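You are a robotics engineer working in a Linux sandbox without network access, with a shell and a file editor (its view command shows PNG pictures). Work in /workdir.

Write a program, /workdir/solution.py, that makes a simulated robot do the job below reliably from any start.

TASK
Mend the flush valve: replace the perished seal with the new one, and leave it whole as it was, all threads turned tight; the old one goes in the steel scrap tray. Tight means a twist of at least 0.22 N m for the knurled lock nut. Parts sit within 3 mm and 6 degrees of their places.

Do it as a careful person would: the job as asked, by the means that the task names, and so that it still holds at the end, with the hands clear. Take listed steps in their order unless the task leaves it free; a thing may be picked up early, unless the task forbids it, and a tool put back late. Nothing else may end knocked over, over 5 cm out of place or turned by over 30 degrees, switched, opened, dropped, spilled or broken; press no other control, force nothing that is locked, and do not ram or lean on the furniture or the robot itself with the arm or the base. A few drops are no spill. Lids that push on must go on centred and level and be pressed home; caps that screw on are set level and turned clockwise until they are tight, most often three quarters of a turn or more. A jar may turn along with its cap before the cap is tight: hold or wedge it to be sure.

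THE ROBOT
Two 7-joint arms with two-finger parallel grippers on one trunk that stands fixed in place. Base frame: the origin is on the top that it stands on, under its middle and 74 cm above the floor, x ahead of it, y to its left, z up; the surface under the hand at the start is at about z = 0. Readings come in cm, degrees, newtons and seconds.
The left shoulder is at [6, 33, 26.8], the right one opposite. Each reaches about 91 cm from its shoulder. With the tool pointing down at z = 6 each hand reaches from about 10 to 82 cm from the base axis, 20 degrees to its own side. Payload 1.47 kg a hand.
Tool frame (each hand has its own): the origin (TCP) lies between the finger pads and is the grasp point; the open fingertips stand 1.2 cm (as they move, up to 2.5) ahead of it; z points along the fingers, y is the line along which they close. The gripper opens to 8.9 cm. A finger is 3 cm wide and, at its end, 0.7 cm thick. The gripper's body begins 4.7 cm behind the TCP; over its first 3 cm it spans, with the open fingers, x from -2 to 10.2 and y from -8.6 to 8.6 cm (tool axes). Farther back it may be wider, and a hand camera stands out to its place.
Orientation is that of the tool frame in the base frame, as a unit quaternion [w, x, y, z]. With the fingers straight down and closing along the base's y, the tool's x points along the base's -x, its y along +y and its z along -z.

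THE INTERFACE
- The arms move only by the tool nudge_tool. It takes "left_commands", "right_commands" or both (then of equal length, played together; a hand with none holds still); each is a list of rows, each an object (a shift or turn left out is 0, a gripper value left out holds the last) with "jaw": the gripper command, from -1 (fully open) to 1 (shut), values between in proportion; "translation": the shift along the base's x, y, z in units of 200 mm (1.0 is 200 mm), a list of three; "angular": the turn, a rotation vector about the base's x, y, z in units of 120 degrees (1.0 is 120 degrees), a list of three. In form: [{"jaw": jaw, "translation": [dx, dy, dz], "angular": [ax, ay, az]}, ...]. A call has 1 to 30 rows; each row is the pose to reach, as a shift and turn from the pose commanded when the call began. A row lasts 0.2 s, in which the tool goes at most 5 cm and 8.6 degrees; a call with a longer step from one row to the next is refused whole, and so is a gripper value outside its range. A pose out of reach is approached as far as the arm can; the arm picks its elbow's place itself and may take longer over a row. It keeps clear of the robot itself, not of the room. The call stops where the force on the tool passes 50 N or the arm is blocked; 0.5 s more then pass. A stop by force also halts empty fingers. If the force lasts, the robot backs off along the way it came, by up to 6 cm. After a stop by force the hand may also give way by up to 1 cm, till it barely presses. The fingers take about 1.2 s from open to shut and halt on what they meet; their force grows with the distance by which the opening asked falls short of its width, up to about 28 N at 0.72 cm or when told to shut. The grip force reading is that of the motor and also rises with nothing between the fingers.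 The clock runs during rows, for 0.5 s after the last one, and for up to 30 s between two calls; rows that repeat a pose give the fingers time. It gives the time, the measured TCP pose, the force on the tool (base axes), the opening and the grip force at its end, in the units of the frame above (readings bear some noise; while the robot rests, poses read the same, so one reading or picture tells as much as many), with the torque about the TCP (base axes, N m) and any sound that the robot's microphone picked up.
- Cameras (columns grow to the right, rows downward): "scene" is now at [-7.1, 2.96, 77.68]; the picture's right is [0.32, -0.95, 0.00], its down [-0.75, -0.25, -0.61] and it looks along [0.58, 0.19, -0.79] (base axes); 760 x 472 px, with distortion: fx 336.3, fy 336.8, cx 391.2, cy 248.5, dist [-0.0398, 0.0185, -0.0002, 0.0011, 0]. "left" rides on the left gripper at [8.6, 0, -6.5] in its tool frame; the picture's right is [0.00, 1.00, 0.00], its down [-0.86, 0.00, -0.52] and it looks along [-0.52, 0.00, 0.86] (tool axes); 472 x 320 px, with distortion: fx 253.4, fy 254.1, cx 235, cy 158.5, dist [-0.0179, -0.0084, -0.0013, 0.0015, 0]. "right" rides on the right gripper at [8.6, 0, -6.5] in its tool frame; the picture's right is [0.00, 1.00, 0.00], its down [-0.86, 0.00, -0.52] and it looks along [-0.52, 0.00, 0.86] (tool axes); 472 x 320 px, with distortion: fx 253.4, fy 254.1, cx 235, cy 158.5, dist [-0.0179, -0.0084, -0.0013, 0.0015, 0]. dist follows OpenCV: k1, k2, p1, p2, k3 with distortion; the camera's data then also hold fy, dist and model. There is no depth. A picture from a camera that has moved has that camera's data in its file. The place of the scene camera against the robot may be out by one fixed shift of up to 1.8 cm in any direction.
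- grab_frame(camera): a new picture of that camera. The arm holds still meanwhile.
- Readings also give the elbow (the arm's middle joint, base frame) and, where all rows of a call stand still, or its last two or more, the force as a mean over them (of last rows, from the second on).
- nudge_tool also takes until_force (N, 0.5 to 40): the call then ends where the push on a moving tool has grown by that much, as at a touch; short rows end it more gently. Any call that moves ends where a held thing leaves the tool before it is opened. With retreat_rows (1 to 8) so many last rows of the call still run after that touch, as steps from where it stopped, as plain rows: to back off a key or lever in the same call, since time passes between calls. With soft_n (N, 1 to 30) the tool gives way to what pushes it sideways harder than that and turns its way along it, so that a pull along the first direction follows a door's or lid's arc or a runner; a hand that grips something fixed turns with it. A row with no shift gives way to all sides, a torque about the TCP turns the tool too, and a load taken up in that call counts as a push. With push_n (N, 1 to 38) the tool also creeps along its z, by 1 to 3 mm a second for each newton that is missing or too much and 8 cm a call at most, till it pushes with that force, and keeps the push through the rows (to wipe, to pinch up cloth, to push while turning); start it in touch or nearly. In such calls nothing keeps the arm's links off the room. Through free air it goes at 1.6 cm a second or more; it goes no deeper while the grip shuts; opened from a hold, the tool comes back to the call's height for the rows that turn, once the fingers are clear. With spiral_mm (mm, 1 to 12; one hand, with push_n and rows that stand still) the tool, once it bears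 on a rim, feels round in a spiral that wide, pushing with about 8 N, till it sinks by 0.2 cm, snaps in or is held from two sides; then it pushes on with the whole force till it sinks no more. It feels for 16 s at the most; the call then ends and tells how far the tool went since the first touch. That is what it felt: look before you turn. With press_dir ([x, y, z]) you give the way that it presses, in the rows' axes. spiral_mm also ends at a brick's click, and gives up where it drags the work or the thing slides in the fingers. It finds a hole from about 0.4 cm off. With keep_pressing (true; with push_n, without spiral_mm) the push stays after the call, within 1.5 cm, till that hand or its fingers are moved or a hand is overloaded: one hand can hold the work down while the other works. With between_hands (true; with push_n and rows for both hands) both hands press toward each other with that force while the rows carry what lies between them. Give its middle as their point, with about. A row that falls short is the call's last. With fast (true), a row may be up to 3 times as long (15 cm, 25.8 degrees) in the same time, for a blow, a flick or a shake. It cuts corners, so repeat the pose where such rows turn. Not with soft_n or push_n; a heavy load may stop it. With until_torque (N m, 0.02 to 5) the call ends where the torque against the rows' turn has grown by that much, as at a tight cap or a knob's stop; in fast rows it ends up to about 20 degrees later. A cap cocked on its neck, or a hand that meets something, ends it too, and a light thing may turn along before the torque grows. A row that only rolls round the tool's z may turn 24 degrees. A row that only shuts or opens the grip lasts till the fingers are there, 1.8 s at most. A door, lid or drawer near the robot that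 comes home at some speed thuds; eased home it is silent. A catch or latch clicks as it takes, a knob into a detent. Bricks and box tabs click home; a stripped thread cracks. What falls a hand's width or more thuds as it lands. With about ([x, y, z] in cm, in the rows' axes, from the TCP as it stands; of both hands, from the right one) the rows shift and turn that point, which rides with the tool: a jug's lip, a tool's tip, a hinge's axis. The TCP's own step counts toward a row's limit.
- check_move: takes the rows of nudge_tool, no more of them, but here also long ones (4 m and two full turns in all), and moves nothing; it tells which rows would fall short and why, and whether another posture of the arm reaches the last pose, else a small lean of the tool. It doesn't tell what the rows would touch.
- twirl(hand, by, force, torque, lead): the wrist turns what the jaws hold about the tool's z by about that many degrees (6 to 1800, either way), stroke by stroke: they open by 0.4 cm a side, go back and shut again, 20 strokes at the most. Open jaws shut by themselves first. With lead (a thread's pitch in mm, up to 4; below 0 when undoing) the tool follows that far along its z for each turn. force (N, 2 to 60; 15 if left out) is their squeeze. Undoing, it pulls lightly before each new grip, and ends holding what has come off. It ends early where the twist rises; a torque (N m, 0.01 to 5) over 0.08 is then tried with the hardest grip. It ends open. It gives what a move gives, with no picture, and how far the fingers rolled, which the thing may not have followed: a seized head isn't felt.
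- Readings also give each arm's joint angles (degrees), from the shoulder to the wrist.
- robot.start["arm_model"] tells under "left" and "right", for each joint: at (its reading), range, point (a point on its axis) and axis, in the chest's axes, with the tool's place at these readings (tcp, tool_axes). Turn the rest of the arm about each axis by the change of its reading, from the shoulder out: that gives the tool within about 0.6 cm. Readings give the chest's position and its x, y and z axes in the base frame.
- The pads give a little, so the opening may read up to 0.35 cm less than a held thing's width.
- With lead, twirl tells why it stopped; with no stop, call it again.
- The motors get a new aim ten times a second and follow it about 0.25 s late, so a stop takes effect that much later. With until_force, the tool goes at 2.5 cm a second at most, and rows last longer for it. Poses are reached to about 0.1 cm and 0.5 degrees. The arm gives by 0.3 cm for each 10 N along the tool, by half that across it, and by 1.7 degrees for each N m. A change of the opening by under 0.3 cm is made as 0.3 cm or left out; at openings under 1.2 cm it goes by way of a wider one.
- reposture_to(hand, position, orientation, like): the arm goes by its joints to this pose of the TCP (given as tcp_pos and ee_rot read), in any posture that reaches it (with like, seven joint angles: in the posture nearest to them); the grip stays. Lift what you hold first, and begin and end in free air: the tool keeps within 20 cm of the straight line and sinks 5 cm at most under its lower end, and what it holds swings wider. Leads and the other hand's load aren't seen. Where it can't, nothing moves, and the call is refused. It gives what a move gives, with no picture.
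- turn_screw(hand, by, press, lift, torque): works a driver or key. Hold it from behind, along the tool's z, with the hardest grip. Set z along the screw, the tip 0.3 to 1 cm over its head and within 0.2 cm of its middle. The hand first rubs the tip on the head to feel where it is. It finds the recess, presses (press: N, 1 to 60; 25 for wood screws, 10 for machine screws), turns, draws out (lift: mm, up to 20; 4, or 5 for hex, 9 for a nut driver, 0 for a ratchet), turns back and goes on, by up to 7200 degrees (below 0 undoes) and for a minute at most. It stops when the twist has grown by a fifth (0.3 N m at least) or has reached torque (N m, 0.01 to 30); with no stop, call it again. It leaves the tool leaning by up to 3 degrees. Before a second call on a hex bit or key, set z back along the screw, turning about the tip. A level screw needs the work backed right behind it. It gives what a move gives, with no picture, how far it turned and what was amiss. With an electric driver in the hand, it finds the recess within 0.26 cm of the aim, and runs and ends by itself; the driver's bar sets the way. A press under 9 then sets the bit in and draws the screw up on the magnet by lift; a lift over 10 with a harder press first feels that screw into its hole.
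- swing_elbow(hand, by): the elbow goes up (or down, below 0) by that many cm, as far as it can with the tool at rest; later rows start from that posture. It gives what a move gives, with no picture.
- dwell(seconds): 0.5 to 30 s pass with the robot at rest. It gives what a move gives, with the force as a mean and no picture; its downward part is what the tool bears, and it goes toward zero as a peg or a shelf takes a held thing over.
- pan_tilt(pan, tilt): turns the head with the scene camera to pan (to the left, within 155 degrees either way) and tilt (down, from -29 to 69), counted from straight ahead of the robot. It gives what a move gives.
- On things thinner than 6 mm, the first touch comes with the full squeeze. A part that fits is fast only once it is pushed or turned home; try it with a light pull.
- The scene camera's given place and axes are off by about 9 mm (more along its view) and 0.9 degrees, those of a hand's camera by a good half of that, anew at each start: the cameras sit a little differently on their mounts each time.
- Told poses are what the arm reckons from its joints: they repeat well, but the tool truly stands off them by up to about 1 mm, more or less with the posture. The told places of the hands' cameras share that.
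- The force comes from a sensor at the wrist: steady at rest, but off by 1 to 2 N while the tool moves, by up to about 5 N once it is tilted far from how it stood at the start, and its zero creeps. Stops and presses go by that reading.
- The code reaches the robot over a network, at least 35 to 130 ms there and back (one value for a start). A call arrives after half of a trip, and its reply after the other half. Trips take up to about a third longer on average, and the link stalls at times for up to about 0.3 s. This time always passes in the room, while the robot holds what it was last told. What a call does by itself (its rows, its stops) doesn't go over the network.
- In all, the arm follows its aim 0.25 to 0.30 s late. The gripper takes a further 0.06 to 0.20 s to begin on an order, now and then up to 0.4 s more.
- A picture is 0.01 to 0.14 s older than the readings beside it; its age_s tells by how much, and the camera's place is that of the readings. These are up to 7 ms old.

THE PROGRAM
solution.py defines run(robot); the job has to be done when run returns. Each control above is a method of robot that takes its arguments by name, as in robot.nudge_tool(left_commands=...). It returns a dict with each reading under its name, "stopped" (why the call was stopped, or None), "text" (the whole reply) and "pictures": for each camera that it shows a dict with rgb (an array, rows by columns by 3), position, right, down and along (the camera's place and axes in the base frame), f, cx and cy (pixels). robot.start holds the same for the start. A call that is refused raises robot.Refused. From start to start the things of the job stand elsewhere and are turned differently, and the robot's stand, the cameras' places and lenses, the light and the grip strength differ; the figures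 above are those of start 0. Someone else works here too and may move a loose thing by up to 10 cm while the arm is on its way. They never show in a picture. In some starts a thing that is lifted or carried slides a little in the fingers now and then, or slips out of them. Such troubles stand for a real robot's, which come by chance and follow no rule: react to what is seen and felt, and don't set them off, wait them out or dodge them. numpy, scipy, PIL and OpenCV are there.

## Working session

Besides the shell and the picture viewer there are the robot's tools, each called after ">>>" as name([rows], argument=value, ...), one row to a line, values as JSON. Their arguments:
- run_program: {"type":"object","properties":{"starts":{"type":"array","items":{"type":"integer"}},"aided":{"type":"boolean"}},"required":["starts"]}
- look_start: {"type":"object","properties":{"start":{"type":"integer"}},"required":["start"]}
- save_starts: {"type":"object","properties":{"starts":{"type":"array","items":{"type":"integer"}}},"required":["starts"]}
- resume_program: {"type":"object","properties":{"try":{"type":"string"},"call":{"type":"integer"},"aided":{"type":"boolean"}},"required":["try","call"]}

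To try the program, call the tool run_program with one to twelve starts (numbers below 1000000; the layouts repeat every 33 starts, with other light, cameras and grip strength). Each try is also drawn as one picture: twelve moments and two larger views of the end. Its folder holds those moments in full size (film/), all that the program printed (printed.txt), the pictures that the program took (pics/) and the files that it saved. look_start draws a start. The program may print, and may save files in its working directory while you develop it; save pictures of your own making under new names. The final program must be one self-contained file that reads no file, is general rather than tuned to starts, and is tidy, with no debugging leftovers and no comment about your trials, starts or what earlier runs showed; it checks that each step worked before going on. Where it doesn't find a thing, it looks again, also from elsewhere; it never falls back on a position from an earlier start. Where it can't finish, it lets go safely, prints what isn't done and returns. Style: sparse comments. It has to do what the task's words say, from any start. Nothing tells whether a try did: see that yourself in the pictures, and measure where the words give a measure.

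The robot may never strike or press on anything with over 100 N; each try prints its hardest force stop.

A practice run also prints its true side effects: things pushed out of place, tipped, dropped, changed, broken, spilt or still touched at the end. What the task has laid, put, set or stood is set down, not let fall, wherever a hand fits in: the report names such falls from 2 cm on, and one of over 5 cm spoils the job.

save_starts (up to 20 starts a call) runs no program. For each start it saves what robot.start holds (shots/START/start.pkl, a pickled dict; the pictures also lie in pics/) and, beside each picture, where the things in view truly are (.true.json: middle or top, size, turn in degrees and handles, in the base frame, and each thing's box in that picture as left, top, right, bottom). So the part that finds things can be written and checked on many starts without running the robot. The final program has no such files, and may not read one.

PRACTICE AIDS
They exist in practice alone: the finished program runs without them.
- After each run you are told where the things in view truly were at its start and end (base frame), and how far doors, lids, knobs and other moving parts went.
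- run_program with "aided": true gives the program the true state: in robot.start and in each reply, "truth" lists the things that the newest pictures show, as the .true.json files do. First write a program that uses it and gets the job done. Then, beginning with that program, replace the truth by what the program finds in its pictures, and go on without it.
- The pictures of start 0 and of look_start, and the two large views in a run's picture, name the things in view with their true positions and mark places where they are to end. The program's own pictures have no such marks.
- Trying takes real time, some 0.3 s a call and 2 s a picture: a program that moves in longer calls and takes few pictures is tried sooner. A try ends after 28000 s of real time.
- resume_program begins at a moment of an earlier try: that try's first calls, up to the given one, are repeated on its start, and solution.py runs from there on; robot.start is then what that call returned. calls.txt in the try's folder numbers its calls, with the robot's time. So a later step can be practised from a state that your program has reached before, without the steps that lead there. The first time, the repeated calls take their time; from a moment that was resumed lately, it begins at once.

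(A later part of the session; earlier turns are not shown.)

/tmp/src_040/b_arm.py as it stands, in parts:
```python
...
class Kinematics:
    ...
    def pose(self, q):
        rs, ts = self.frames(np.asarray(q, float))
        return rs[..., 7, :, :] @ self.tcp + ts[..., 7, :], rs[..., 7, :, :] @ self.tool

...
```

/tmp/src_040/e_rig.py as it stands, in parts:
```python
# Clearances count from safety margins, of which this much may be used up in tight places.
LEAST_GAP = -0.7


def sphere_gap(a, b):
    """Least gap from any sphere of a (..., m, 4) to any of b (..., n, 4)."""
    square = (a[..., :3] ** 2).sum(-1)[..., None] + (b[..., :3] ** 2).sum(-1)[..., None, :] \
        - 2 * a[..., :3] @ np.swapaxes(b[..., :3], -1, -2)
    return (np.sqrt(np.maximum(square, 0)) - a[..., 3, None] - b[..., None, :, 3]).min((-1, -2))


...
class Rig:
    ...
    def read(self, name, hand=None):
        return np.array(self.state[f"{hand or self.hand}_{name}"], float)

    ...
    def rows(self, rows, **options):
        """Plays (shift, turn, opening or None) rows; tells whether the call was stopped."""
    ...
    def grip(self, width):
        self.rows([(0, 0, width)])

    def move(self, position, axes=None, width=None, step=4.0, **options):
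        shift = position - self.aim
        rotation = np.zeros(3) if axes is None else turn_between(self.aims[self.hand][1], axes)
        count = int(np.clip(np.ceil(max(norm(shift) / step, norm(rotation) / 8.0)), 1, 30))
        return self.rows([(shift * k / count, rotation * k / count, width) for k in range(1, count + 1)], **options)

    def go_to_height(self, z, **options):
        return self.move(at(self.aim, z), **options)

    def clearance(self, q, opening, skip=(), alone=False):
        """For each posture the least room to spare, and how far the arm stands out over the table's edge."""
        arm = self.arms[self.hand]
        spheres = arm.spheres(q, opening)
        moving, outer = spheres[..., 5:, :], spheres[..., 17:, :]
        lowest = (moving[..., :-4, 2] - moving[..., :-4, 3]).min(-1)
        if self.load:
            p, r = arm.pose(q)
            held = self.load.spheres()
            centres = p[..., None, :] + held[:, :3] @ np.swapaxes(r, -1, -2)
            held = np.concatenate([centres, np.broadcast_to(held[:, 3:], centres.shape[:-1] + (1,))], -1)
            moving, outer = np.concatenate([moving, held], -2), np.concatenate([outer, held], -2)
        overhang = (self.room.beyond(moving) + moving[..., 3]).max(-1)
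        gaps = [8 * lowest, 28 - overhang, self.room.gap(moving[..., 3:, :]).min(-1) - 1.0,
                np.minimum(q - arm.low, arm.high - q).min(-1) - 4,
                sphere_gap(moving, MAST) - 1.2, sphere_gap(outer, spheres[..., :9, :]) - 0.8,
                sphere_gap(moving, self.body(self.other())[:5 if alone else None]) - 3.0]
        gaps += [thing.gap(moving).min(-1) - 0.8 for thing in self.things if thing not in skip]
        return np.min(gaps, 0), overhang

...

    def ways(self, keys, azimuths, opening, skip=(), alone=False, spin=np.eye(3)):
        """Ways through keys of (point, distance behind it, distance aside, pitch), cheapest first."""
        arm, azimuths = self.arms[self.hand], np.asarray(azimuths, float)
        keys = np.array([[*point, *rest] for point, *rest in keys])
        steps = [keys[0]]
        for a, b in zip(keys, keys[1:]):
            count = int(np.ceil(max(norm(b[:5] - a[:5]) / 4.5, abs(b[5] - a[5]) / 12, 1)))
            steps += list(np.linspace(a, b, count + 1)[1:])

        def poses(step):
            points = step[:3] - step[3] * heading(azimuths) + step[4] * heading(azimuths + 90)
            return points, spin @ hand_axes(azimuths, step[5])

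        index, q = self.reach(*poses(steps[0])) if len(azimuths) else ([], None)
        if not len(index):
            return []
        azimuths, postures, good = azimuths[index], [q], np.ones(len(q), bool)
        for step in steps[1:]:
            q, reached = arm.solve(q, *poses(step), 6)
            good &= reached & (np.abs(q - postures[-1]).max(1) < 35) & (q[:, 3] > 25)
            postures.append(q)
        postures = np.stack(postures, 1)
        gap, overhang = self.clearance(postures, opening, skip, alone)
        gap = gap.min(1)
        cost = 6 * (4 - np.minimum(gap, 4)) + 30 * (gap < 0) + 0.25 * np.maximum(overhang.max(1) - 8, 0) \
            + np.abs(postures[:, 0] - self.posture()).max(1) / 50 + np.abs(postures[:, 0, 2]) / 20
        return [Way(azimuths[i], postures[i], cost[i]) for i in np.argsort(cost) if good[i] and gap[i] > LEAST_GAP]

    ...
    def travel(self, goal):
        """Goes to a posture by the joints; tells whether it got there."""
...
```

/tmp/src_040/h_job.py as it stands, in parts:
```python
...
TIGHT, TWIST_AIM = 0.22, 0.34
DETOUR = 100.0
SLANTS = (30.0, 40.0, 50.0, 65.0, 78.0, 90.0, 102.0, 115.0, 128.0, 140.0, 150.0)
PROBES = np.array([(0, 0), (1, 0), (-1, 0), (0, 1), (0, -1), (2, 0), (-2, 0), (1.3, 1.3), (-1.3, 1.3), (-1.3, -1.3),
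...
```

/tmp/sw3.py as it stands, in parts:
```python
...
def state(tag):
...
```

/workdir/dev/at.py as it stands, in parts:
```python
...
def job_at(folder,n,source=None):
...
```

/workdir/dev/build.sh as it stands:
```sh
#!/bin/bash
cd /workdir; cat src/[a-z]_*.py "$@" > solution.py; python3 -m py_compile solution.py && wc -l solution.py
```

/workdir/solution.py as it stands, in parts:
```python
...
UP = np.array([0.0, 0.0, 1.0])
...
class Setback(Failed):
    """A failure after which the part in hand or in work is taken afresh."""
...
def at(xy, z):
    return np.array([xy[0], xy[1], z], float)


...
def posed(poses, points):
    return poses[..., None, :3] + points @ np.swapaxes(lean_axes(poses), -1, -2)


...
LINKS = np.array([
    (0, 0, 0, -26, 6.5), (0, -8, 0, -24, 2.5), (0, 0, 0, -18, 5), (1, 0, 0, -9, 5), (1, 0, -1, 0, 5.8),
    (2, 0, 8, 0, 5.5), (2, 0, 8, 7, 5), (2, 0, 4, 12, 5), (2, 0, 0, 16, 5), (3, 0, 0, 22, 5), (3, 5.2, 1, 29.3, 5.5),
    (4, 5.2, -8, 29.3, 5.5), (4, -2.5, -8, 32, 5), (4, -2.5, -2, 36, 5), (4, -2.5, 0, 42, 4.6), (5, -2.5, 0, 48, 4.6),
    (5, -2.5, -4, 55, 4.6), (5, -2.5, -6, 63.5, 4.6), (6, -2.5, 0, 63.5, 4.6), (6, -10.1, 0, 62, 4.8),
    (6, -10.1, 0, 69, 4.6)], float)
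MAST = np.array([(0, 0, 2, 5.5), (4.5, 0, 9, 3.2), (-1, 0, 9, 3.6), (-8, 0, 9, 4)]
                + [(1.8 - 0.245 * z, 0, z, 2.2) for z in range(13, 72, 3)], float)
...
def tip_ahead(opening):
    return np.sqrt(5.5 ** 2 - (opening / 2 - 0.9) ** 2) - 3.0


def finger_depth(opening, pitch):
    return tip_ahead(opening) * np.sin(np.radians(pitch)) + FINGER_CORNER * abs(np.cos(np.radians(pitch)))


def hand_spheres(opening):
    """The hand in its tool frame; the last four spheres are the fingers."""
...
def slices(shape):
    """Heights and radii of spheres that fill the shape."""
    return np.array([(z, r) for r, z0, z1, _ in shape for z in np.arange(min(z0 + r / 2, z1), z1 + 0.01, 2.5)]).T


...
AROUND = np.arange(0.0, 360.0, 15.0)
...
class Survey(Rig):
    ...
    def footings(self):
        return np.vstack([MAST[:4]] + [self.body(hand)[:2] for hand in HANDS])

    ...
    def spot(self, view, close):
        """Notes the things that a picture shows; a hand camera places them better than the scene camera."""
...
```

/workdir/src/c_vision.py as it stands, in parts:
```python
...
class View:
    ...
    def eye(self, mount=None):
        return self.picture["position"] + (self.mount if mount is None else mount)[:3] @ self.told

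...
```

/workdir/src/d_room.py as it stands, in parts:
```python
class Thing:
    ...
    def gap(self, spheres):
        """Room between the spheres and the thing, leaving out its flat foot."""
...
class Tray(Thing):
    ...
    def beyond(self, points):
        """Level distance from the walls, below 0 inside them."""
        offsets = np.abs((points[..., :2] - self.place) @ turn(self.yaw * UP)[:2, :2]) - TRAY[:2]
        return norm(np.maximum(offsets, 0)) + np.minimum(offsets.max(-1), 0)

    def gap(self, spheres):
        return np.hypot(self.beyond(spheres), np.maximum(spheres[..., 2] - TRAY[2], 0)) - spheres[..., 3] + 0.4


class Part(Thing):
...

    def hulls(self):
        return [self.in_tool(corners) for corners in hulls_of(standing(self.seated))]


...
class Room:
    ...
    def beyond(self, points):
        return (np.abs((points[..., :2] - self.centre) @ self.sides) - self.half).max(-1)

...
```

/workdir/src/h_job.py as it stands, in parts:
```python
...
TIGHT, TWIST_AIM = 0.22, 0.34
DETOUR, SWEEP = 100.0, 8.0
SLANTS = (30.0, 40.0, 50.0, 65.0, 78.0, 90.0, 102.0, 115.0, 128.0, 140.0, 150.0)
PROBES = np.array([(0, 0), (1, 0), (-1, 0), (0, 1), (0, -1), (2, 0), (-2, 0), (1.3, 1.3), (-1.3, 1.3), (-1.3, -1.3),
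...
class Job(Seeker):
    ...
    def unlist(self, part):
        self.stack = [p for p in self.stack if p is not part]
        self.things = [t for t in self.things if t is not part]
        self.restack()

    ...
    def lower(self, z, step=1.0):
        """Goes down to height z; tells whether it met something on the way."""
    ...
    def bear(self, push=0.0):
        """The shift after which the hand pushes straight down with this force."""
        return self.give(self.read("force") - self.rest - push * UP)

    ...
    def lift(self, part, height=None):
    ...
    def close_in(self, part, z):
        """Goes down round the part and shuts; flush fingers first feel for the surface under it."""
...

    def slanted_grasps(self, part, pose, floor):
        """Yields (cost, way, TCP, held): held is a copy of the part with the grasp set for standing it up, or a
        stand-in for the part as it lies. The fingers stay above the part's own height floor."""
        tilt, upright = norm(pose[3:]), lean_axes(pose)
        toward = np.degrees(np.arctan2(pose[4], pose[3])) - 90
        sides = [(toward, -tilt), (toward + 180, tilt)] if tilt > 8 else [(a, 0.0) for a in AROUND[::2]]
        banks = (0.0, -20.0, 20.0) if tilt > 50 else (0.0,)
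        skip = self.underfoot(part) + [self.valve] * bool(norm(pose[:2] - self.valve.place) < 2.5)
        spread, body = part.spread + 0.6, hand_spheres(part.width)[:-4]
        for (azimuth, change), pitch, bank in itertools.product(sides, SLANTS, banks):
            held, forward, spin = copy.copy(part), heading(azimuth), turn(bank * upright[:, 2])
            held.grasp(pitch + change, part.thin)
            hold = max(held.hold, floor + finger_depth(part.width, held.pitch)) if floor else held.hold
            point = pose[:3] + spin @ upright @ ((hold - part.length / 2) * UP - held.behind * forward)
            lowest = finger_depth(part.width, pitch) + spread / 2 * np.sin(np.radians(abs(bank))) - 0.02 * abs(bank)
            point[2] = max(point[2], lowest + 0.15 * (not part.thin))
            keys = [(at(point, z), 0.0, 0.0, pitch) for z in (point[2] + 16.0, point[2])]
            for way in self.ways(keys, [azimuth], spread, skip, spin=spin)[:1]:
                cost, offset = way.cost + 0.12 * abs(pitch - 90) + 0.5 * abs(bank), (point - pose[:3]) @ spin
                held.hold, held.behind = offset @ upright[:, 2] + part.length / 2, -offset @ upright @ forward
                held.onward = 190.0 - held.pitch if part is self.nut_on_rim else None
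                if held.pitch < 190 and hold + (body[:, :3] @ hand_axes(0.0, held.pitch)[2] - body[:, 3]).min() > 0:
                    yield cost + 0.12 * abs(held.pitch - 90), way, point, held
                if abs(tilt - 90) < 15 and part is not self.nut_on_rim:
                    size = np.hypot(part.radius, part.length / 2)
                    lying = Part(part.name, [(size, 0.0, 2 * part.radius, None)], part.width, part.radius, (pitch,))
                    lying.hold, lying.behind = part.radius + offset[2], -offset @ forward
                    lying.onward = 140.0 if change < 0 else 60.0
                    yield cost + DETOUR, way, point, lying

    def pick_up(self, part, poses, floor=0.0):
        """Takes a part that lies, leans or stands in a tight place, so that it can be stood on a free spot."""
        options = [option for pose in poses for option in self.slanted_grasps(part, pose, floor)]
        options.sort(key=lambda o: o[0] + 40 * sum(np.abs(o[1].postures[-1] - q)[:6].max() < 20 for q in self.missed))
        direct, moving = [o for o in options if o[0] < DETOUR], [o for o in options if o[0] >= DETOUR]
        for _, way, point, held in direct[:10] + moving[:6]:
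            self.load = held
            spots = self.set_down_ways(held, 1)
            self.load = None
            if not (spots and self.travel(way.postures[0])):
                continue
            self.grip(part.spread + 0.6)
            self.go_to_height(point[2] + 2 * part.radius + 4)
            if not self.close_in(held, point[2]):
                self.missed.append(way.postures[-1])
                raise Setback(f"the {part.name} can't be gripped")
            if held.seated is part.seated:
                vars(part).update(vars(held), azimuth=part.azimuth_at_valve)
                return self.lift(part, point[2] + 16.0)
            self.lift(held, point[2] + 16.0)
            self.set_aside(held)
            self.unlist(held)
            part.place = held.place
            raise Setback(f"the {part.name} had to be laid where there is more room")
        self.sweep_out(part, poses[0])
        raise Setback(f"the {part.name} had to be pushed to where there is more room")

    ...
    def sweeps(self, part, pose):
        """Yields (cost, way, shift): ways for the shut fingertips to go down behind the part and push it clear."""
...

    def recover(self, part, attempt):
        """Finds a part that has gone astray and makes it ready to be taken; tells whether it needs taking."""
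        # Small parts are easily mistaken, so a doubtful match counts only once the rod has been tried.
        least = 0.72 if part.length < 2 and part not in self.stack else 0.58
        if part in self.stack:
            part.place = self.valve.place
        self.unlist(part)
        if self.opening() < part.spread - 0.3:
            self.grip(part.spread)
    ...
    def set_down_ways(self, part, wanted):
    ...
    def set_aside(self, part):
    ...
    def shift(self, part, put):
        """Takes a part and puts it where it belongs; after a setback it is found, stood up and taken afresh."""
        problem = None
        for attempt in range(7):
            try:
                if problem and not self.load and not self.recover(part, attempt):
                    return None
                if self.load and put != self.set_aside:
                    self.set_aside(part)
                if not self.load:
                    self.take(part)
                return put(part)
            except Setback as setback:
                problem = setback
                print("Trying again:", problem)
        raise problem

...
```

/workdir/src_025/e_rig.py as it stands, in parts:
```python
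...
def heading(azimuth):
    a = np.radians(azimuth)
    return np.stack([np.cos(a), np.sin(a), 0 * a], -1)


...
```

```bash
cd /workdir && cat > /tmp/sw4.py <<'E'
import sys,time,pickle,re,collections; sys.path.insert(0,'/workdir/dev'); sys.path.insert(0,'/tmp')
from sw3 import *
def one(tag):
    j,g=state(tag); np=g['np']; out=[]
    def graspable(part,pose):
        part.place=pose[:2]; part.shape=g['standing'](part.seated)
        return next(j.slanted_grasps(part,pose,g['body_of'](part.guises[0])[2]+part.length/2+0.3 if part is j.tube else 0.0),None) is not None
    base=list(j.things); ways=j.ways; arm=j.arms[j.hand]; sph=arm.spheres
    def slim(n,d):
        def f(q,o):
            s=sph(q,o); s[...,-n:,3]-=d; return s
        arm.spheres=f
    for r in R:
        if r[0]!=tag: continue
        part={p.name:p for p in (j.housing,j.tube,j.nut,j.spare)}[r[1]]; pose=np.array(r[3]); keep=part.place
        j.things=[t for t in base if t is not part]; res={}
        j.ways=lambda k,a,o,skip=(),alone=False,spin=np.eye(3): ways(k,a,max(o-1.2,0),skip,alone,spin)
        slim(4,0.9); res['fingers']=graspable(part,pose)
        slim(13,0.9); res['hand']=res['fingers'] or graspable(part,pose)
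        res['sweep']=res['hand']; q=pose.copy()
        for k in range(3):
            if res['sweep']: break
            o=sorted(j.sweeps(part,q),key=lambda o:o[0])
            if not o: break
            q[:3]+=o[0][2]*7/8; res['sweep']=graspable(part,q)
        arm.spheres=sph; j.ways=ways; part.place=keep
        out.append((r,res))
    return out
if __name__=='__main__':
    with Pool(2) as P: O=sum(P.map(one,sorted({r[0] for r in R}),1),[])
    pickle.dump(O,open('/tmp/sw4.pkl','wb'))
    print(len(O),{k:sum(o[1][k] for o in O) for k in O[0][1]})
    for r,res in O:
        if not any(res.values()): print(r)
E
time python3 /tmp/sw4.py
```

```text
127 {'fingers': 40, 'hand': 70, 'sweep': 85}
('_start70', 'overflow tube', 'stuck', [5.7, -22.9, 2.2, -29.5, 85.0], 10.1, 23.6, 1.1)
('_start70', 'new seal', 'stuck', [6.4, -21.7, 0.2, 0.0, 0.0], 11.3, 22.6, -0.0)
('_start70', 'new seal', 'stuck', [17.9, -26.8, 0.2, 0.0, 0.0], 13.4, 32.3, 0.2)
('_start70', 'new seal', 'stuck', [13.9, -26.6, 0.2, 0.0, 0.0], 10.2, 30.0, 1.3)
('_start70', 'overflow tube', 'stuck', [15.5, -30.1, 2.2, -45.8, -77.5], 9.9, 33.8, 0.8)
('_start70', 'lock nut', 'stuck', [8.7, -25.3, 0.8, 0.0, 0.0], 8.2, 26.8, -0.0)
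('_start70', 'overflow tube', 'stuck', [18.0, -28.5, 2.2, -56.7, -69.9], 12.8, 33.7, 1.3)
('_start70', 'overflow tube', 'stuck', [31.2, -8.3, 2.2, -89.1, 12.9], 35.3, 32.3, 0.7)
('_start72', 'lock nut', 'stuck', [86.8, 2.0, 1.7, -19.0, 88.0], 86.5, 86.8, 0.2)
('_start73', 'housing', 'stuck', [28.1, -5.0, 2.9, 87.4, -21.5], 35.7, 28.6, 0.1)
('_start73', 'overflow tube', 'stuck', [15.5, -28.7, 2.2, 29.1, -85.2], 10.4, 32.6, 0.1)
('_start73', 'overflow tube', 'stuck', [27.1, -13.1, 2.2, 29.8, 84.9], 29.0, 30.1, -0.1)
('_start73', 'lock nut', 'stuck', [-8.4, 4.7, 1.7, 80.7, 39.9], 40.4, 9.6, 2.4)
('_start74', 'new seal', 'stuck', [26.5, -12.7, 0.2, 0.0, 0.0], 50.1, 29.4, 0.9)
('_start75', 'new seal', 'stuck', [50.8, -3.4, 0.2, 0.0, 0.0], 57.8, 50.9, 1.4)
('_start75', 'overflow tube', 'stuck', [56.7, 0.3, 2.2, 51.5, -73.8], 60.3, 56.7, 0.1)
('_start79', 'lock nut', 'stuck', [29.1, -21.6, 1.7, -71.5, 54.6], 25.7, 36.2, 3.0)
('_start79', 'lock nut', 'stuck', [21.8, -36.7, 1.7, 7.4, -89.7], 16.3, 42.7, 0.0)
('_start79', 'new seal', 'stuck', [29.4, -41.2, 0.2, 0.0, 0.0], 24.8, 50.6, 0.5)
('_start79', 'lock nut', 'stuck', [22.6, -21.1, 1.7, 10.6, -89.4], 20.4, 30.9, 1.6)
('_start79', 'lock nut', 'stuck', [32.4, -19.1, 0.8, 0.0, 0.0], 29.8, 37.6, -0.3)
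('_start79', 'overflow tube', 'stuck', [22.9, -25.5, 2.2, -89.9, 3.6], 18.5, 34.2, 3.7)
('_start79', 'lock nut', 'stuck', [29.8, -36.1, 1.7, 34.8, 83.0], 24.0, 46.8, 0.8)
('_start79', 'overflow tube', 'stuck', [27.9, -22.5, 2.2, -42.6, -79.3], 24.3, 35.9, 0.1)
('_start81', 'overflow tube', 'stuck', [3.3, -22.4, 2.2, -29.5, 85.0], 11.0, 22.6, 1.1)
('_start81', 'new seal', 'stuck', [2.7, -23.6, 0.2, 0.0, 0.0], 10.0, 23.7, 1.1)
('_start81', 'overflow tube', 'stuck', [10.6, -25.7, 2.2, 47.9, 76.2], 8.6, 27.8, 0.1)
('_start81', 'lock nut', 'stuck', [-6.8, 2.6, 1.7, 80.7, 39.9], 37.8, 7.2, 0.1)
('_start81', 'lock nut', 'stuck', [6.3, -24.8, 0.8, 0.0, 0.0], 8.3, 25.6, 0.1)
('_start83', 'lock nut', 'stuck', [22.5, 0.8, 1.7, 29.1, -85.2], 37.6, 22.5, 1.3)
('_start83', 'lock nut', 'stuck', [-7.6, 0.9, 0.8, 0.0, 0.0], 36.6, 7.6, -0.3)
('_start83', 'housing', 'stuck', [10.5, -1.1, 2.9, -89.9, 3.6], 32.2, 10.6, 2.3)
('_start83', 'new seal', 'stuck', [6.5, -4.2, 0.2, 0.0, 0.0], 28.8, 7.7, 0.0)
('_start84', 'new seal', 'stuck', [-3.4, -24.4, 0.2, 0.0, 0.0], 12.8, 24.6, 1.3)
('_start84', 'lock nut', 'stuck', [4.5, -25.2, 0.8, 0.0, 0.0], 7.9, 25.6, -0.2)
('_start85', 'new seal', 'stuck', [34.5, -33.9, 0.2, 0.0, 0.0], 28.5, 48.3, -0.1)
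('_start85', 'lock nut', 'stuck', [4.0, -21.8, 1.7, 40.9, 80.1], 11.4, 22.2, 1.0)
('_start86', 'new seal', 'stuck', [37.5, -42.6, 0.2, 0.0, 0.0], 33.0, 56.8, -0.1)
('_start86', 'overflow tube', 'stuck', [7.6, -21.7, 2.2, -58.5, 68.4], 11.4, 23.0, 0.1)
('_start87', 'new seal', 'stuck', [19.1, -30.9, 0.2, 0.0, 0.0], 13.3, 36.3, 0.4)
('_start87', 'lock nut', 'stuck', [39.7, -42.3, 0.8, 0.0, 0.0], 35.0, 58.0, 0.9)
('_start87', 'overflow tube', 'stuck', [14.4, -28.8, 2.2, 86.3, 25.6], 9.3, 32.2, 0.7)
real	5m8.447s
user	9m58.151s
sys	0m6.098s
```

```bash
cd /workdir && cat src/f_survey.py; sed -n 120,175p dev/log.py
```

```text
AROUND = np.arange(0.0, 360.0, 15.0)
LIKELY, SURE, CERTAIN = 0.8, 0.88, 0.94


class Survey(Rig):
    """Finds the valve, the new seal and the tray, and maps what stands around them."""

    def __init__(self, robot):
        super().__init__(robot)
        self.valve = Thing("valve", BASE + HOUSING + NUT)
        self.spare = Part("new seal", NEW_SEAL, 4.68, 0.71, (50.0,))
        self.spare.shape = standing(NEW_SEAL, PEG_SEAT)
        self.board = Thing("seal board", [(7.8, 0.0, 0.9, None), (2.0, 0.9, 2.8, None)])
        self.tray = Tray("scrap tray", [(np.hypot(*TRAY[:2]), 0.0, TRAY[2], None)])
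        self.score = {self.valve: 0.0, self.spare: 0.0, self.tray: 0.0}
        self.seen_close = set()

    def footings(self):
        return np.vstack([MAST[:4]] + [self.body(hand)[:2] for hand in HANDS])

    def places_for(self, thing, step):
        centre, reach = (thing.place, 12) if self.score[thing] > CERTAIN else (self.room.centre, norm(self.room.half))
        places = grid_around(centre, reach, step)
        taken = [(foot[:2], foot[3]) for foot in self.footings()]
        taken += [(t.place, t.radius) for t, score in self.score.items() if t is not thing and score > CERTAIN]
        free = self.room.beyond(places) < -2
        for place, radius in taken:
            free &= norm(places - place) > radius
        return places[free]

    def spot(self, view, close):
        """Notes the things that a picture shows; a hand camera places them better than the scene camera."""
        for thing, best in self.score.items():
            if best > CERTAIN and (thing in self.seen_close or not close):
                continue
            yaw = self.tray.yaw
            if thing is self.tray:
                score, place, yaw = view.find_tray(self.places_for(thing, 1.0), self.room)
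            else:
                found = matches(view, thing.shape, poses_at(self.places_for(thing, 0.5)), 3)
                found = [(colour * min(sharpness + 0.15, 1), pose[:2]) for colour, sharpness, pose in found]
                score, place = best_of(found + [(0.0, None)])
            if score < 0.5:
                continue
            same = best > 0 and norm(place - thing.place) < 8
            if same and score > LIKELY and close != (thing in self.seen_close):
                better = close
            else:
                better = score > best
            if better:
                thing.place, self.tray.yaw = place, yaw
                self.seen_close -= {thing}
                self.seen_close |= {thing} if close and score > LIKELY else set()
            if better or same:
                self.score[thing] = max(score, best)

    def chart(self):
        for foot in self.footings():
            self.room.explain(foot, foot[3] + 1.5)
        for thing, score in self.score.items():
            if score > LIKELY:
                self.room.explain(thing.place, thing.radius + (1.0 if thing in self.seen_close else 3.0))
        self.room.settle()

    def raise_hands(self):
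        for self.hand in HANDS:
            if self.aim[2] < 35:
                self.go_to_height(36.0)

    def high_postures(self, pitch, azimuths):
        shoulder = self.arms[self.hand].shoulder
        places = np.vstack([shoulder[:2] + ring(r, 0, n)[:, :2] for r, n in ((24, 12), (38, 16), (52, 20))])
        places = places[self.room.beyond(places) < -3]
        points = np.repeat(np.column_stack([places, np.full(len(places), 38.0)]), len(azimuths), 0)
        q = self.reach(points, hand_axes(np.tile(azimuths, len(places)), pitch))[1]
        return q[(np.abs(q[:, 2]) < 3) & (np.abs(q[:, 0]) < 150)]

    def lookouts(self, postures, points, weights):
        """(worth, posture) for this hand: how much of the wanted table its camera would see from there."""
        arm = self.arms[self.hand]
        gap, overhang = self.clearance(postures, self.opening())
        limit = max(self.clearance(self.posture(), self.opening())[1], 16)
        bodies, found = np.vstack([MAST, self.body(self.other())]), []
        for q in postures[(gap > 1.5) & (overhang <= limit)]:
            p, r = arm.pose(q)
            eye = p + r @ [8.6, 0, -6.5]
            rays = (points - eye) / norm(points - eye)[:, None]
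            across, down, along = (rays @ r @ [[0, -0.86, -0.52], [1, 0, 0], [0, -0.52, 0.86]]).T
            framed = (np.abs(across) < 0.85 * along) & (down > -0.58 * along) & (down < 0.2 * along)
            seen = framed & (rays[:, 2] < -0.74)
            spheres = np.vstack([bodies, arm.spheres(q, 8.9)[:len(LINKS)]])
            ahead = rays[seen] @ (spheres[:, :3] - eye).T
            hidden = (ahead > 0) & (((spheres[:, :3] - eye) ** 2).sum(1) - ahead ** 2 < (spheres[:, 3] + 0.5) ** 2)
            seconds = 3 + np.abs(q - self.posture()).max() / 50
            area = weights[seen][~hidden.any(1)].sum()
            found.append((area / seconds, area, self.hand, q))
        return found

    def wanted(self):
        """Table cells worth a look, and the worth of each in square centimetres."""
        room = self.room
        unseen = room.unclear() & ~room.looked
        weight = float(min(self.score.values()) < SURE) * ~room.wood
        for thing, score in self.score.items():
            if score > 0:
                distance = norm(room.cells - thing.place)
                weight += (distance < (24 if thing is self.tray else 33)) * (score > LIKELY)
                weight += 3.0 * (distance < 7) * (thing not in self.seen_close)
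        unseen[1::2], unseen[:, 1::2] = False, False
        unseen &= weight > 0
        return room.floor_points(unseen), weight[unseen] * (2 * room.CELL) ** 2

    def survey(self):
        views = [(camera, self.view(camera, picture)) for camera, picture in self.robot.start["pictures"].items()]
        self.raise_hands()
        pan = self.state["head pan, tilt"][0]
        for pan in np.array([110, 0, -110]) * (1 if pan > 0 else -1):
            self.call("pan_tilt", pan=float(pan), tilt=58.0 if pan else 48.0)
            views.append(("scene", self.look("scene")))
        self.room.outline([view for camera, view in views if camera == "scene"])
        for camera, view in views:
            self.spot(view, camera != "scene")
        for camera, view in views:
            if camera != "scene":
                self.room.carve(view, self.valve)
        postures = {}
        for self.hand in HANDS:
            postures[self.hand] = self.high_postures(102.0, AROUND[::4])
        for _ in range(16):
            self.room.known[:] = False
            self.chart()
            missing = [thing.name for thing, score in self.score.items() if score < LIKELY]
            points, weights = self.wanted()
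            options = []
            for self.hand in HANDS:
                options += [o for o in self.lookouts(postures[self.hand], points, weights) if o[1] > 70]
            if not options and missing:
                self.room.looked[:] = False
                continue
            for _, _, self.hand, q in sorted(options, key=lambda o: -o[0])[:8]:
                postures[self.hand] = postures[self.hand][np.abs(postures[self.hand] - q).max(1) > 1]
                if self.travel(q):
                    view = self.look()
                    self.spot(view, True)
                    self.room.carve(view, self.valve)
                    break
            else:
                break
        missing = [thing.name for thing, score in self.score.items() if score < LIKELY]
        if missing:
            raise Failed("not found: " + ", ".join(missing))
        self.room.known[:] = False
        self.chart()
traced('locate', lambda j, r, t, *a: (t.name, r, R2(t.place)))
traced('spot', lambda j, r, *a: [(t.name[:5], round(float(b), 2), R2(t.place)) for t, b in j.score.items()])
traced('measure_valve', lambda j, r, *a: (R2(j.valve.place), R2(j.mounts[j.hand])))
traced('choose_arm', lambda j, r, *a: j.hand)
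traced('sightings', lambda j, r, *a: [(round(float(b), 2), np.round(p, 1).tolist()) for b, p in r[:3]])
traced('fit_part', lambda j, r, *a: (round(float(r[0]), 2), R2(r[1]), r[2] and R2(body_of(r[2])[1])))
traced('touch_down', lambda j, r, p, *a: (R2(r), 'pitch', R2(p.pitch), 'hold', R2(p.hold)))
traced('outline_in_tray', lambda j, r, *a: R2(r))
traced('thread_on', lambda j, r, *a: r)
traced('tighten', lambda j, r, *a: round(float(r), 3))
traced('long_stroke', lambda j, r, *a: R2(j.off_centre))
real_init = Job.__init__


def logged_init(self, robot):
    real_init(self, robot)
    if isinstance(robot, Logger): robot.job = self


Job.__init__ = logged_init
real_run, real_calibrate = run, calibrate


def run(robot):
    log = Logger(robot)

    def calibrate(views, shape, place):
        r = real_calibrate(views, shape, place)
        log.say('    * calibrate', R2(place), '->', R2(r[0]), round(r[1], 3), R2(views[0].mount))
        return r
    globals()['calibrate'] = calibrate
    if UPTO:
        inner = getattr(Job, UPTO)

        def stop(self, *a):
            inner(self, *a)
            raise SystemExit
        setattr(Job, UPTO, stop)
    t0 = time.time()
    try:
        real_run(log)
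    except SystemExit:
        print('stopped after', UPTO)
    except Exception:
        print(traceback.format_exc()[-1500:])
        log.say(traceback.format_exc())
    finally:
        print('calls', len(log.record), 'sim', log.state['time'], 'real', round(time.time() - t0))
        pickle.dump((log.start, log.record), open('replay.pkl', 'wb'))
```

```bash
cd /workdir && python3 - <<'E'
import re
def edit(p,pairs):
    s=open(p).read()
    for a,b in pairs:
        assert s.count(a)==1,(a,s.count(a))
        s=s.replace(a,b)
    open(p,'w').write(s)
edit('src/e_rig.py',[
("def clearance(self, q, opening, skip=(), alone=False):","def clearance(self, q, opening, skip=(), alone=False, slack=0.0):"),
("""        lowest = (moving[..., :-4, 2] - moving[..., :-4, 3]).min(-1)
""","""        lowest = (moving[..., :-4, 2] - moving[..., :-4, 3]).min(-1)
        spheres[..., len(LINKS):, 3] -= slack
"""),
("spin=np.eye(3)):","spin=np.eye(3), slack=0.0):"),
("self.clearance(postures, opening, skip, alone)\n","self.clearance(postures, opening, skip, alone, slack * (np.arange(len(steps)) > 0)[:, None])\n"),
("LEAST_GAP = -0.7\n","LEAST_GAP = -0.7\n# The wrist feels what the hand meets, so as a last resort the hand's margin is this much smaller.\nSLACK = 0.9\n"),
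])
edit('src/d_room.py',[
("""    def hulls(self):""","""    def spheres_at(self, pose):
        heights, radii = slices(self.guises[0])
        return np.column_stack([posed(pose, heights[:, None] * UP), radii])

    def hulls(self):"""),
])
s=open('src/h_job.py').read()
a=s.index("    def pick_up(self"); b=s.index("    def recover(self")
s=s[:a]+'''    def grasp_aslant(self, part, poses, floor, slack):
        """Tells whether the part is now held; one that can't be stood up as it lies is first laid elsewhere."""
        spread = part.spread + 0.6 - 1.3 * slack
        options = self.untried(option for pose in poses for option in self.slants(part, pose, floor, spread, slack))
        direct, moving = [o for o in options if o[0] < DETOUR], [o for o in options if o[0] >= DETOUR]
        for _, way, point, held in direct[:10] + moving[:6]:
            self.load = held
            spots = self.set_down_ways(held, 1)
            self.load = None
            if not (spots and self.travel(way.postures[0])):
                continue
            self.grip(spread)
            self.go_to_height(point[2] + (16.0 if slack else 2 * part.radius + 4))
            if not self.close_in(held, point[2]):
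                self.missed.append(way.postures[-1])
                raise Setback(f"the {part.name} can't be gripped")
            if held.seated is part.seated:
                vars(part).update(vars(held), azimuth=part.azimuth_at_valve)
                self.lift(part, point[2] + 16.0)
                return True
            self.lift(held, point[2] + 16.0)
            self.set_aside(held)
            self.unlist(held)
            part.place = held.place
            raise Setback(f"the {part.name} had to be laid where there is more room")
        return False

    def untried(self, options):
        """Sorts (cost, way, ...) options; those like a missed one come late, those missed twice not at all."""
        counted = [(sum(np.abs(o[1].postures[-1] - q)[:6].max() < 20 for q in self.missed), o) for o in options]
        return [o for misses, o in sorted(counted, key=lambda c: c[1][0] + 40 * c[0]) if misses < 2]

    def room_round(self, spheres):
        gaps = [thing.gap(spheres) for thing in self.things]
        gaps += [self.room.gap(spheres), -self.room.beyond(spheres) - spheres[..., 3]]
        return np.minimum(np.min(gaps, (0, -1)), sphere_gap(spheres, self.footings()))

    def sweeps(self, part, pose, slack):
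        """Yields (cost, way, shift): ways for the shut fingertips to go down behind the part and push it clear."""
        spheres, arm = part.spheres_at(pose), self.arms[self.hand]
        offsets = spheres[:, :3] - pose[:3]
        for along, across in zip(heading(AROUND[::2]), heading(AROUND[::2] + 90)):
            rooms = self.room_round(spheres + np.arange(8)[:, None, None] * np.append(along, 0))
            rooms = rooms[np.minimum.accumulate(rooms) > min(rooms[0], 1.0) - 0.5]
            if rooms.max() < rooms[0] + 1.5:
                continue
            shift, lanes = (rooms.argmax() + 1) * along, np.ptp(offsets @ across) * np.array([-0.35, 0, 0.35])
            for lane, pitch in itertools.product(np.unique(lanes.round()), (50.0, 70.0, 90.0, 110.0, 130.0)):
                chords = (spheres[:, 3] + 2.2) ** 2 - (offsets @ across - lane) ** 2
                back = (offsets @ along - np.sqrt(np.abs(chords)))[chords > 0].min()
                tip = at(pose[:3] + lane * across + back * along, finger_depth(0.0, pitch))
                behind = tip_ahead(0.0) * np.cos(np.radians(pitch))
                keys = [(point, behind, 0.0, pitch) for point in (tip + 14 * UP, tip, tip + shift)]
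                for way in self.ways(keys, AROUND[::2], 0.0, slack=slack):
                    if sphere_gap(arm.spheres(way.postures[:5], 0.0), spheres).min() > -slack / 2:
                        yield way.cost + 0.2 * abs(pitch - 90) + 3 * abs(lane) - 8 * min(rooms.max(), 8), way, shift
                        break

    def sweep_out(self, part, pose, slack):
        """Tells whether the part was pushed toward open table."""
        for _, way, shift in self.untried(self.sweeps(part, pose, slack))[:8]:
            self.grip(0)
            if not self.travel(way.postures[0]):
                continue
            above, self.rest = self.aim, self.read("force")
            self.missed.append(way.postures[-1])
            if not self.lower(above[2] - 13) and self.lower(above[2] - 15, 0.25):
                self.rows([((self.bear()[2] + 0.1) * UP, 0, None)])
                self.move(self.aim + shift, step=0.5, until_force=8.0)
                self.move(self.aim - 0.1 * shift + 0.3 * UP)
                self.go_to_height(30.0)
                return True
            self.move(above)
        return False

    def pick_up(self, part, poses, floor=0.0):
        """Takes a part that lies, leans or stands in a tight place, so that it can be stood on a free spot."""
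        rising = part.spheres_at(poses[0]) + np.arange(16)[:, None, None] * np.append(UP, 0)
        for slack in (0.0, SLACK):
            if sphere_gap(rising, MAST).min() > -0.8 and self.grasp_aslant(part, poses, floor, slack):
                return
            if self.sweep_out(part, poses[0], slack):
                raise Setback(f"the {part.name} had to be pushed to where there is more room")
        raise Setback(f"the {part.name} lies where the hand can't take it")

'''+s[b:]
open('src/h_job.py','w').write(s)
edit('src/h_job.py',[
("DETOUR, SWEEP = 100.0, 8.0\n","DETOUR = 100.0\n"),
("def slanted_grasps(self, part, pose, floor):","def slants(self, part, pose, floor, spread, slack):"),
("        spread, body = part.spread + 0.6, hand_spheres(part.width)[:-4]\n","        body = hand_spheres(part.width)[:-4]\n"),
("skip, spin=spin)[:1]","skip, spin=spin, slack=slack)[:1]"),
("for attempt in range(7):","for attempt in range(9):"),
])
E
dev/build.sh dev/log.py; awk 'length>120' src/*.py
cat > /tmp/sw.py <<'E'
import sys,time; sys.path.insert(0,'/workdir/dev')
from at import *
j,g=job_at('/workdir/runs/041_start53',236,'/workdir/solution.py')
np=g['np']
pose=np.array([7.39, -3.4, 2.96, -75.08, 50.51])
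j.things=[t for t in j.things if t.name!='housing']
print(g['sphere_gap'](j.housing.spheres_at(pose) + np.arange(16)[:, None, None] * np.array([0,0,1,0]),g['MAST']).round(1))
for slack in (0,0.9):
  t=time.time(); o=sorted(j.sweeps(j.housing,pose,slack),key=lambda o:o[0]); print(len(o),time.time()-t, len(list(j.slants(j.housing,pose,0,7.2,slack))))
  for c,w,s in o[:8]:
    p,r=j.arms[j.hand].pose(w.postures[4]); print(round(c,1),round(w.cost,1),w.azimuth,p.round(1),r[:,2].round(2),s.round(1),w.postures[4].round())
E
python3 /tmp/sw.py
```

```text
2231 solution.py
Trying again: the housing slipped out of the fingers
[-0.3 -0.1 -0.2 -0.8 -1.3 -1.7 -1.8 -1.7 -1.4 -0.9 -0.3  0.5  1.2  2.1
  2.9  3.8]
2 2.24249529838562 0
42.3 56.9 210.0 [10.7  5.9  2.8] [-0.56 -0.32 -0.77] [-0. -8.  0.] [ 69.  28.   1. 117.  26.  69.  23.]
45.4 60.0 30.0 [10.7  5.9  2.8] [-0.56 -0.32 -0.77] [-0. -8.  0.] [  69.   28.    1.  117.   26.   69. -157.]
8 2.6719446182250977 0
-2.8 19.0 210.0 [8.7 5.4 2.8] [-0.56 -0.32 -0.77] [ 4.  -6.9  0. ] [ 71.  27.   1. 120.  27.  68.  24.]
0.4 22.2 30.0 [8.7 5.4 2.8] [-0.56 -0.32 -0.77] [ 4.  -6.9  0. ] [  71.   27.    1.  120.   27.   68. -156.]
3.7 24.3 210.0 [8.7 5.4 2.8] [-0.56 -0.32 -0.77] [-0. -8.  0.] [ 71.  27.   1. 120.  27.  68.  24.]
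5.5 26.1 30.0 [8.7 5.4 2.8] [-0.56 -0.32 -0.77] [-0. -8.  0.] [  71.   27.    1.  120.   27.   68. -156.]
5.5 24.1 210.0 [10.1  5.5  2.8] [-0.3  -0.17 -0.94] [-0. -8.  0.] [ 76.  16.   1. 134.  20.  46.  32.]
30.1 55.9 240.0 [7.8 5.3 2.8] [-0.17 -0.3  -0.94] [ 4.  -6.9  0. ] [ 83.  18.   0. 130.  10.  52.  16.]
42.3 56.9 210.0 [10.7  5.9  2.8] [-0.56 -0.32 -0.77] [-0. -8.  0.] [ 69.  28.   1. 117.  26.  69.  23.]
45.4 60.0 30.0 [10.7  5.9  2.8] [-0.56 -0.32 -0.77] [-0. -8.  0.] [  69.   28.    1.  117.   26.   69. -157.]
```

```bash
cd /workdir && wc -l runs/041_start53/calls.txt && sed -n 1,3p runs/041_start53/calls.txt | cut -c1-150 && sed -n 226,240p runs/041_start53/calls.txt | cut -c1-150; grep -l "^REPLAY = (" runs/*/solution.py | tail -3; grep -h "^REPLAY = (" runs/*/solution.py | tail -3; grep -h "^DROP = " runs/*/solution.py | sort | uniq -c
```

```text
282 runs/041_start53/calls.txt
1 0.9 s nudge_tool
2 1.9 s nudge_tool
3 4.0 s pan_tilt
226 341.6 s nudge_tool
227 343.8 s nudge_tool
228 345.6 s reposture_to
229 347.6 s nudge_tool
230 348.4 s nudge_tool
231 349.6 s nudge_tool
232 350.9 s reposture_to
233 350.9 s grab_frame
234 357.0 s reposture_to
235 357.1 s grab_frame
236 359.7 s reposture_to
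237 359.7 s grab_frame
238 365.9 s nudge_tool
239 366.8 s nudge_tool
240 368.2 s reposture_to
runs/034_start40/solution.py
runs/035_start40/solution.py
runs/036_start40/solution.py
REPLAY = ('/workdir/runs/033_start40/replay.pkl', 218)
REPLAY = ('/workdir/runs/033_start40/replay.pkl', 218)
REPLAY = ('/workdir/runs/033_start40/replay.pkl', 218)
    102 DROP = None
      8 DROP = {'lock': 0.5, 'housing': 0.6, 'overflow': 0.6, 'most': 3}
      4 DROP = {'lock': 0.5, 'new': 0.6, 'perished': 0.6, 'most': 3}
      6 DROP = {'lock':0.35,'housing':0.6,'overflow':0.8,'new':0.4,'perished':0.4,'most':3,'seed':0}
     12 DROP = {'one':['lock','housing','overflow','perished','perished','new','new'],'each':2,'most':2,'seed':5}
      4 DROP = {'where':{'perished':'discard.move','overflow':'take.lift'},'most':3,'seed':1}
```

```bash
cd /workdir && sed -i "s#^REPLAY = .*#REPLAY = ('/workdir/runs/041_start53/replay.pkl', 237)#" dev/log.py && sed -i "s#^traced('thread_on'#traced('sweep_out', lambda j, r, p, pose, slack: (r, slack))\ntraced('grasp_aslant', lambda j, r, p, poses, floor, slack: (r, slack))\n&#" dev/log.py && dev/build.sh dev/log.py
```

```text
2233 solution.py
```

>>> resume_program(try="041_start53", call=237, aided=true)

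```text
start 53: the program ran to its end; ended at 697 s after 176 calls; force stops 0; side effects: none; picture: runs/042_start53/film.png
truly, at the start (base frame, cm): flush valve base middle [23.9, -28.8, 8.1], turned -81.0 degrees; valve housing middle [23.9, -28.8, 7.8], turned -81.0 degrees; knurled lock nut middle [23.9, -28.8, 15.2], turned -81.0 degrees; perished seal middle [23.9, -28.8, 3.5], turned -81.0 degrees; scrap top [21.0, 8.5, 0.4], turned -84.0 degrees; small t-shirt middle [42.8, -56.1, 3.2], its own corners (two of the hem, then the upper outer ends) [[34.9, -56.5, 0.1], [42.1, -55.7, 0.1], [47.7, -65.9, 0.1], [37.3, -48.4, 0.1]], the middle of its top edge [51.2, -58.3, 0.5], 21% lying open; valve leaflet middle [47.2, -21.4, 13.3], turned -86.0 degrees; steel scrap tray middle [21.0, 8.5, 1.4], turned -84.0 degrees; purple towel middle [40.8, 22.3, 1.8], its own corners [[38.6, 29.0, 0.3], [31.6, 14.3, 0.3], [52.6, 12.5, 0.3], [40.6, 27.7, 4.8]], 32% lying open
truly, at the end (base frame, cm): flush valve base middle [23.2, -29.2, 8.1], turned -80.0 degrees; new seal middle [23.3, -29.2, 3.5], turned 91.0 degrees; valve housing middle [23.2, -29.2, 7.8], turned -95.0 degrees; knurled lock nut middle [23.2, -29.2, 15.2], turned -106.0 degrees; perished seal middle [21.1, 8.2, 0.7], turned -5.0 degrees; scrap top [21.0, 8.5, 0.4], turned -84.0 degrees; valve leaflet middle [47.2, -21.4, 13.3], turned -86.0 degrees; seal board middle [13.1, -48.3, 1.4], turned -73.0 degrees; small t-shirt middle [42.8, -56.1, 3.2], its own corners (two of the hem, then the upper outer ends) [[34.9, -56.5, 0.1], [42.1, -55.7, 0.1], [47.7, -65.9, 0.1], [37.3, -48.4, 0.1]], the middle of its top edge [51.2, -58.3, 0.5], 21% lying open; purple towel middle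 [40.8, 22.3, 1.8], its own corners [[38.6, 29.0, 0.3], [31.6, 14.3, 0.3], [52.6, 12.5, 0.3], [40.6, 27.7, 4.8]], 32% lying open; radiator bleed key middle [72.6, 24.5, 0.0], turned to -0.0 degrees (shut 0.0, open 90.0)
truly, parts that move: radiator bleed key turns from 0 (shut) to 90 (open) degrees: -0 at the start, -0 to -0 on the way, -0 at the end
Trying again: the housing slipped out of the fingers
Trying again: the housing had to be pushed to where there is more room
Trying again: the housing had to be pushed to where there is more room
The seal is replaced and the lock nut is tight.
calls 413 sim 697.3 real 940
```

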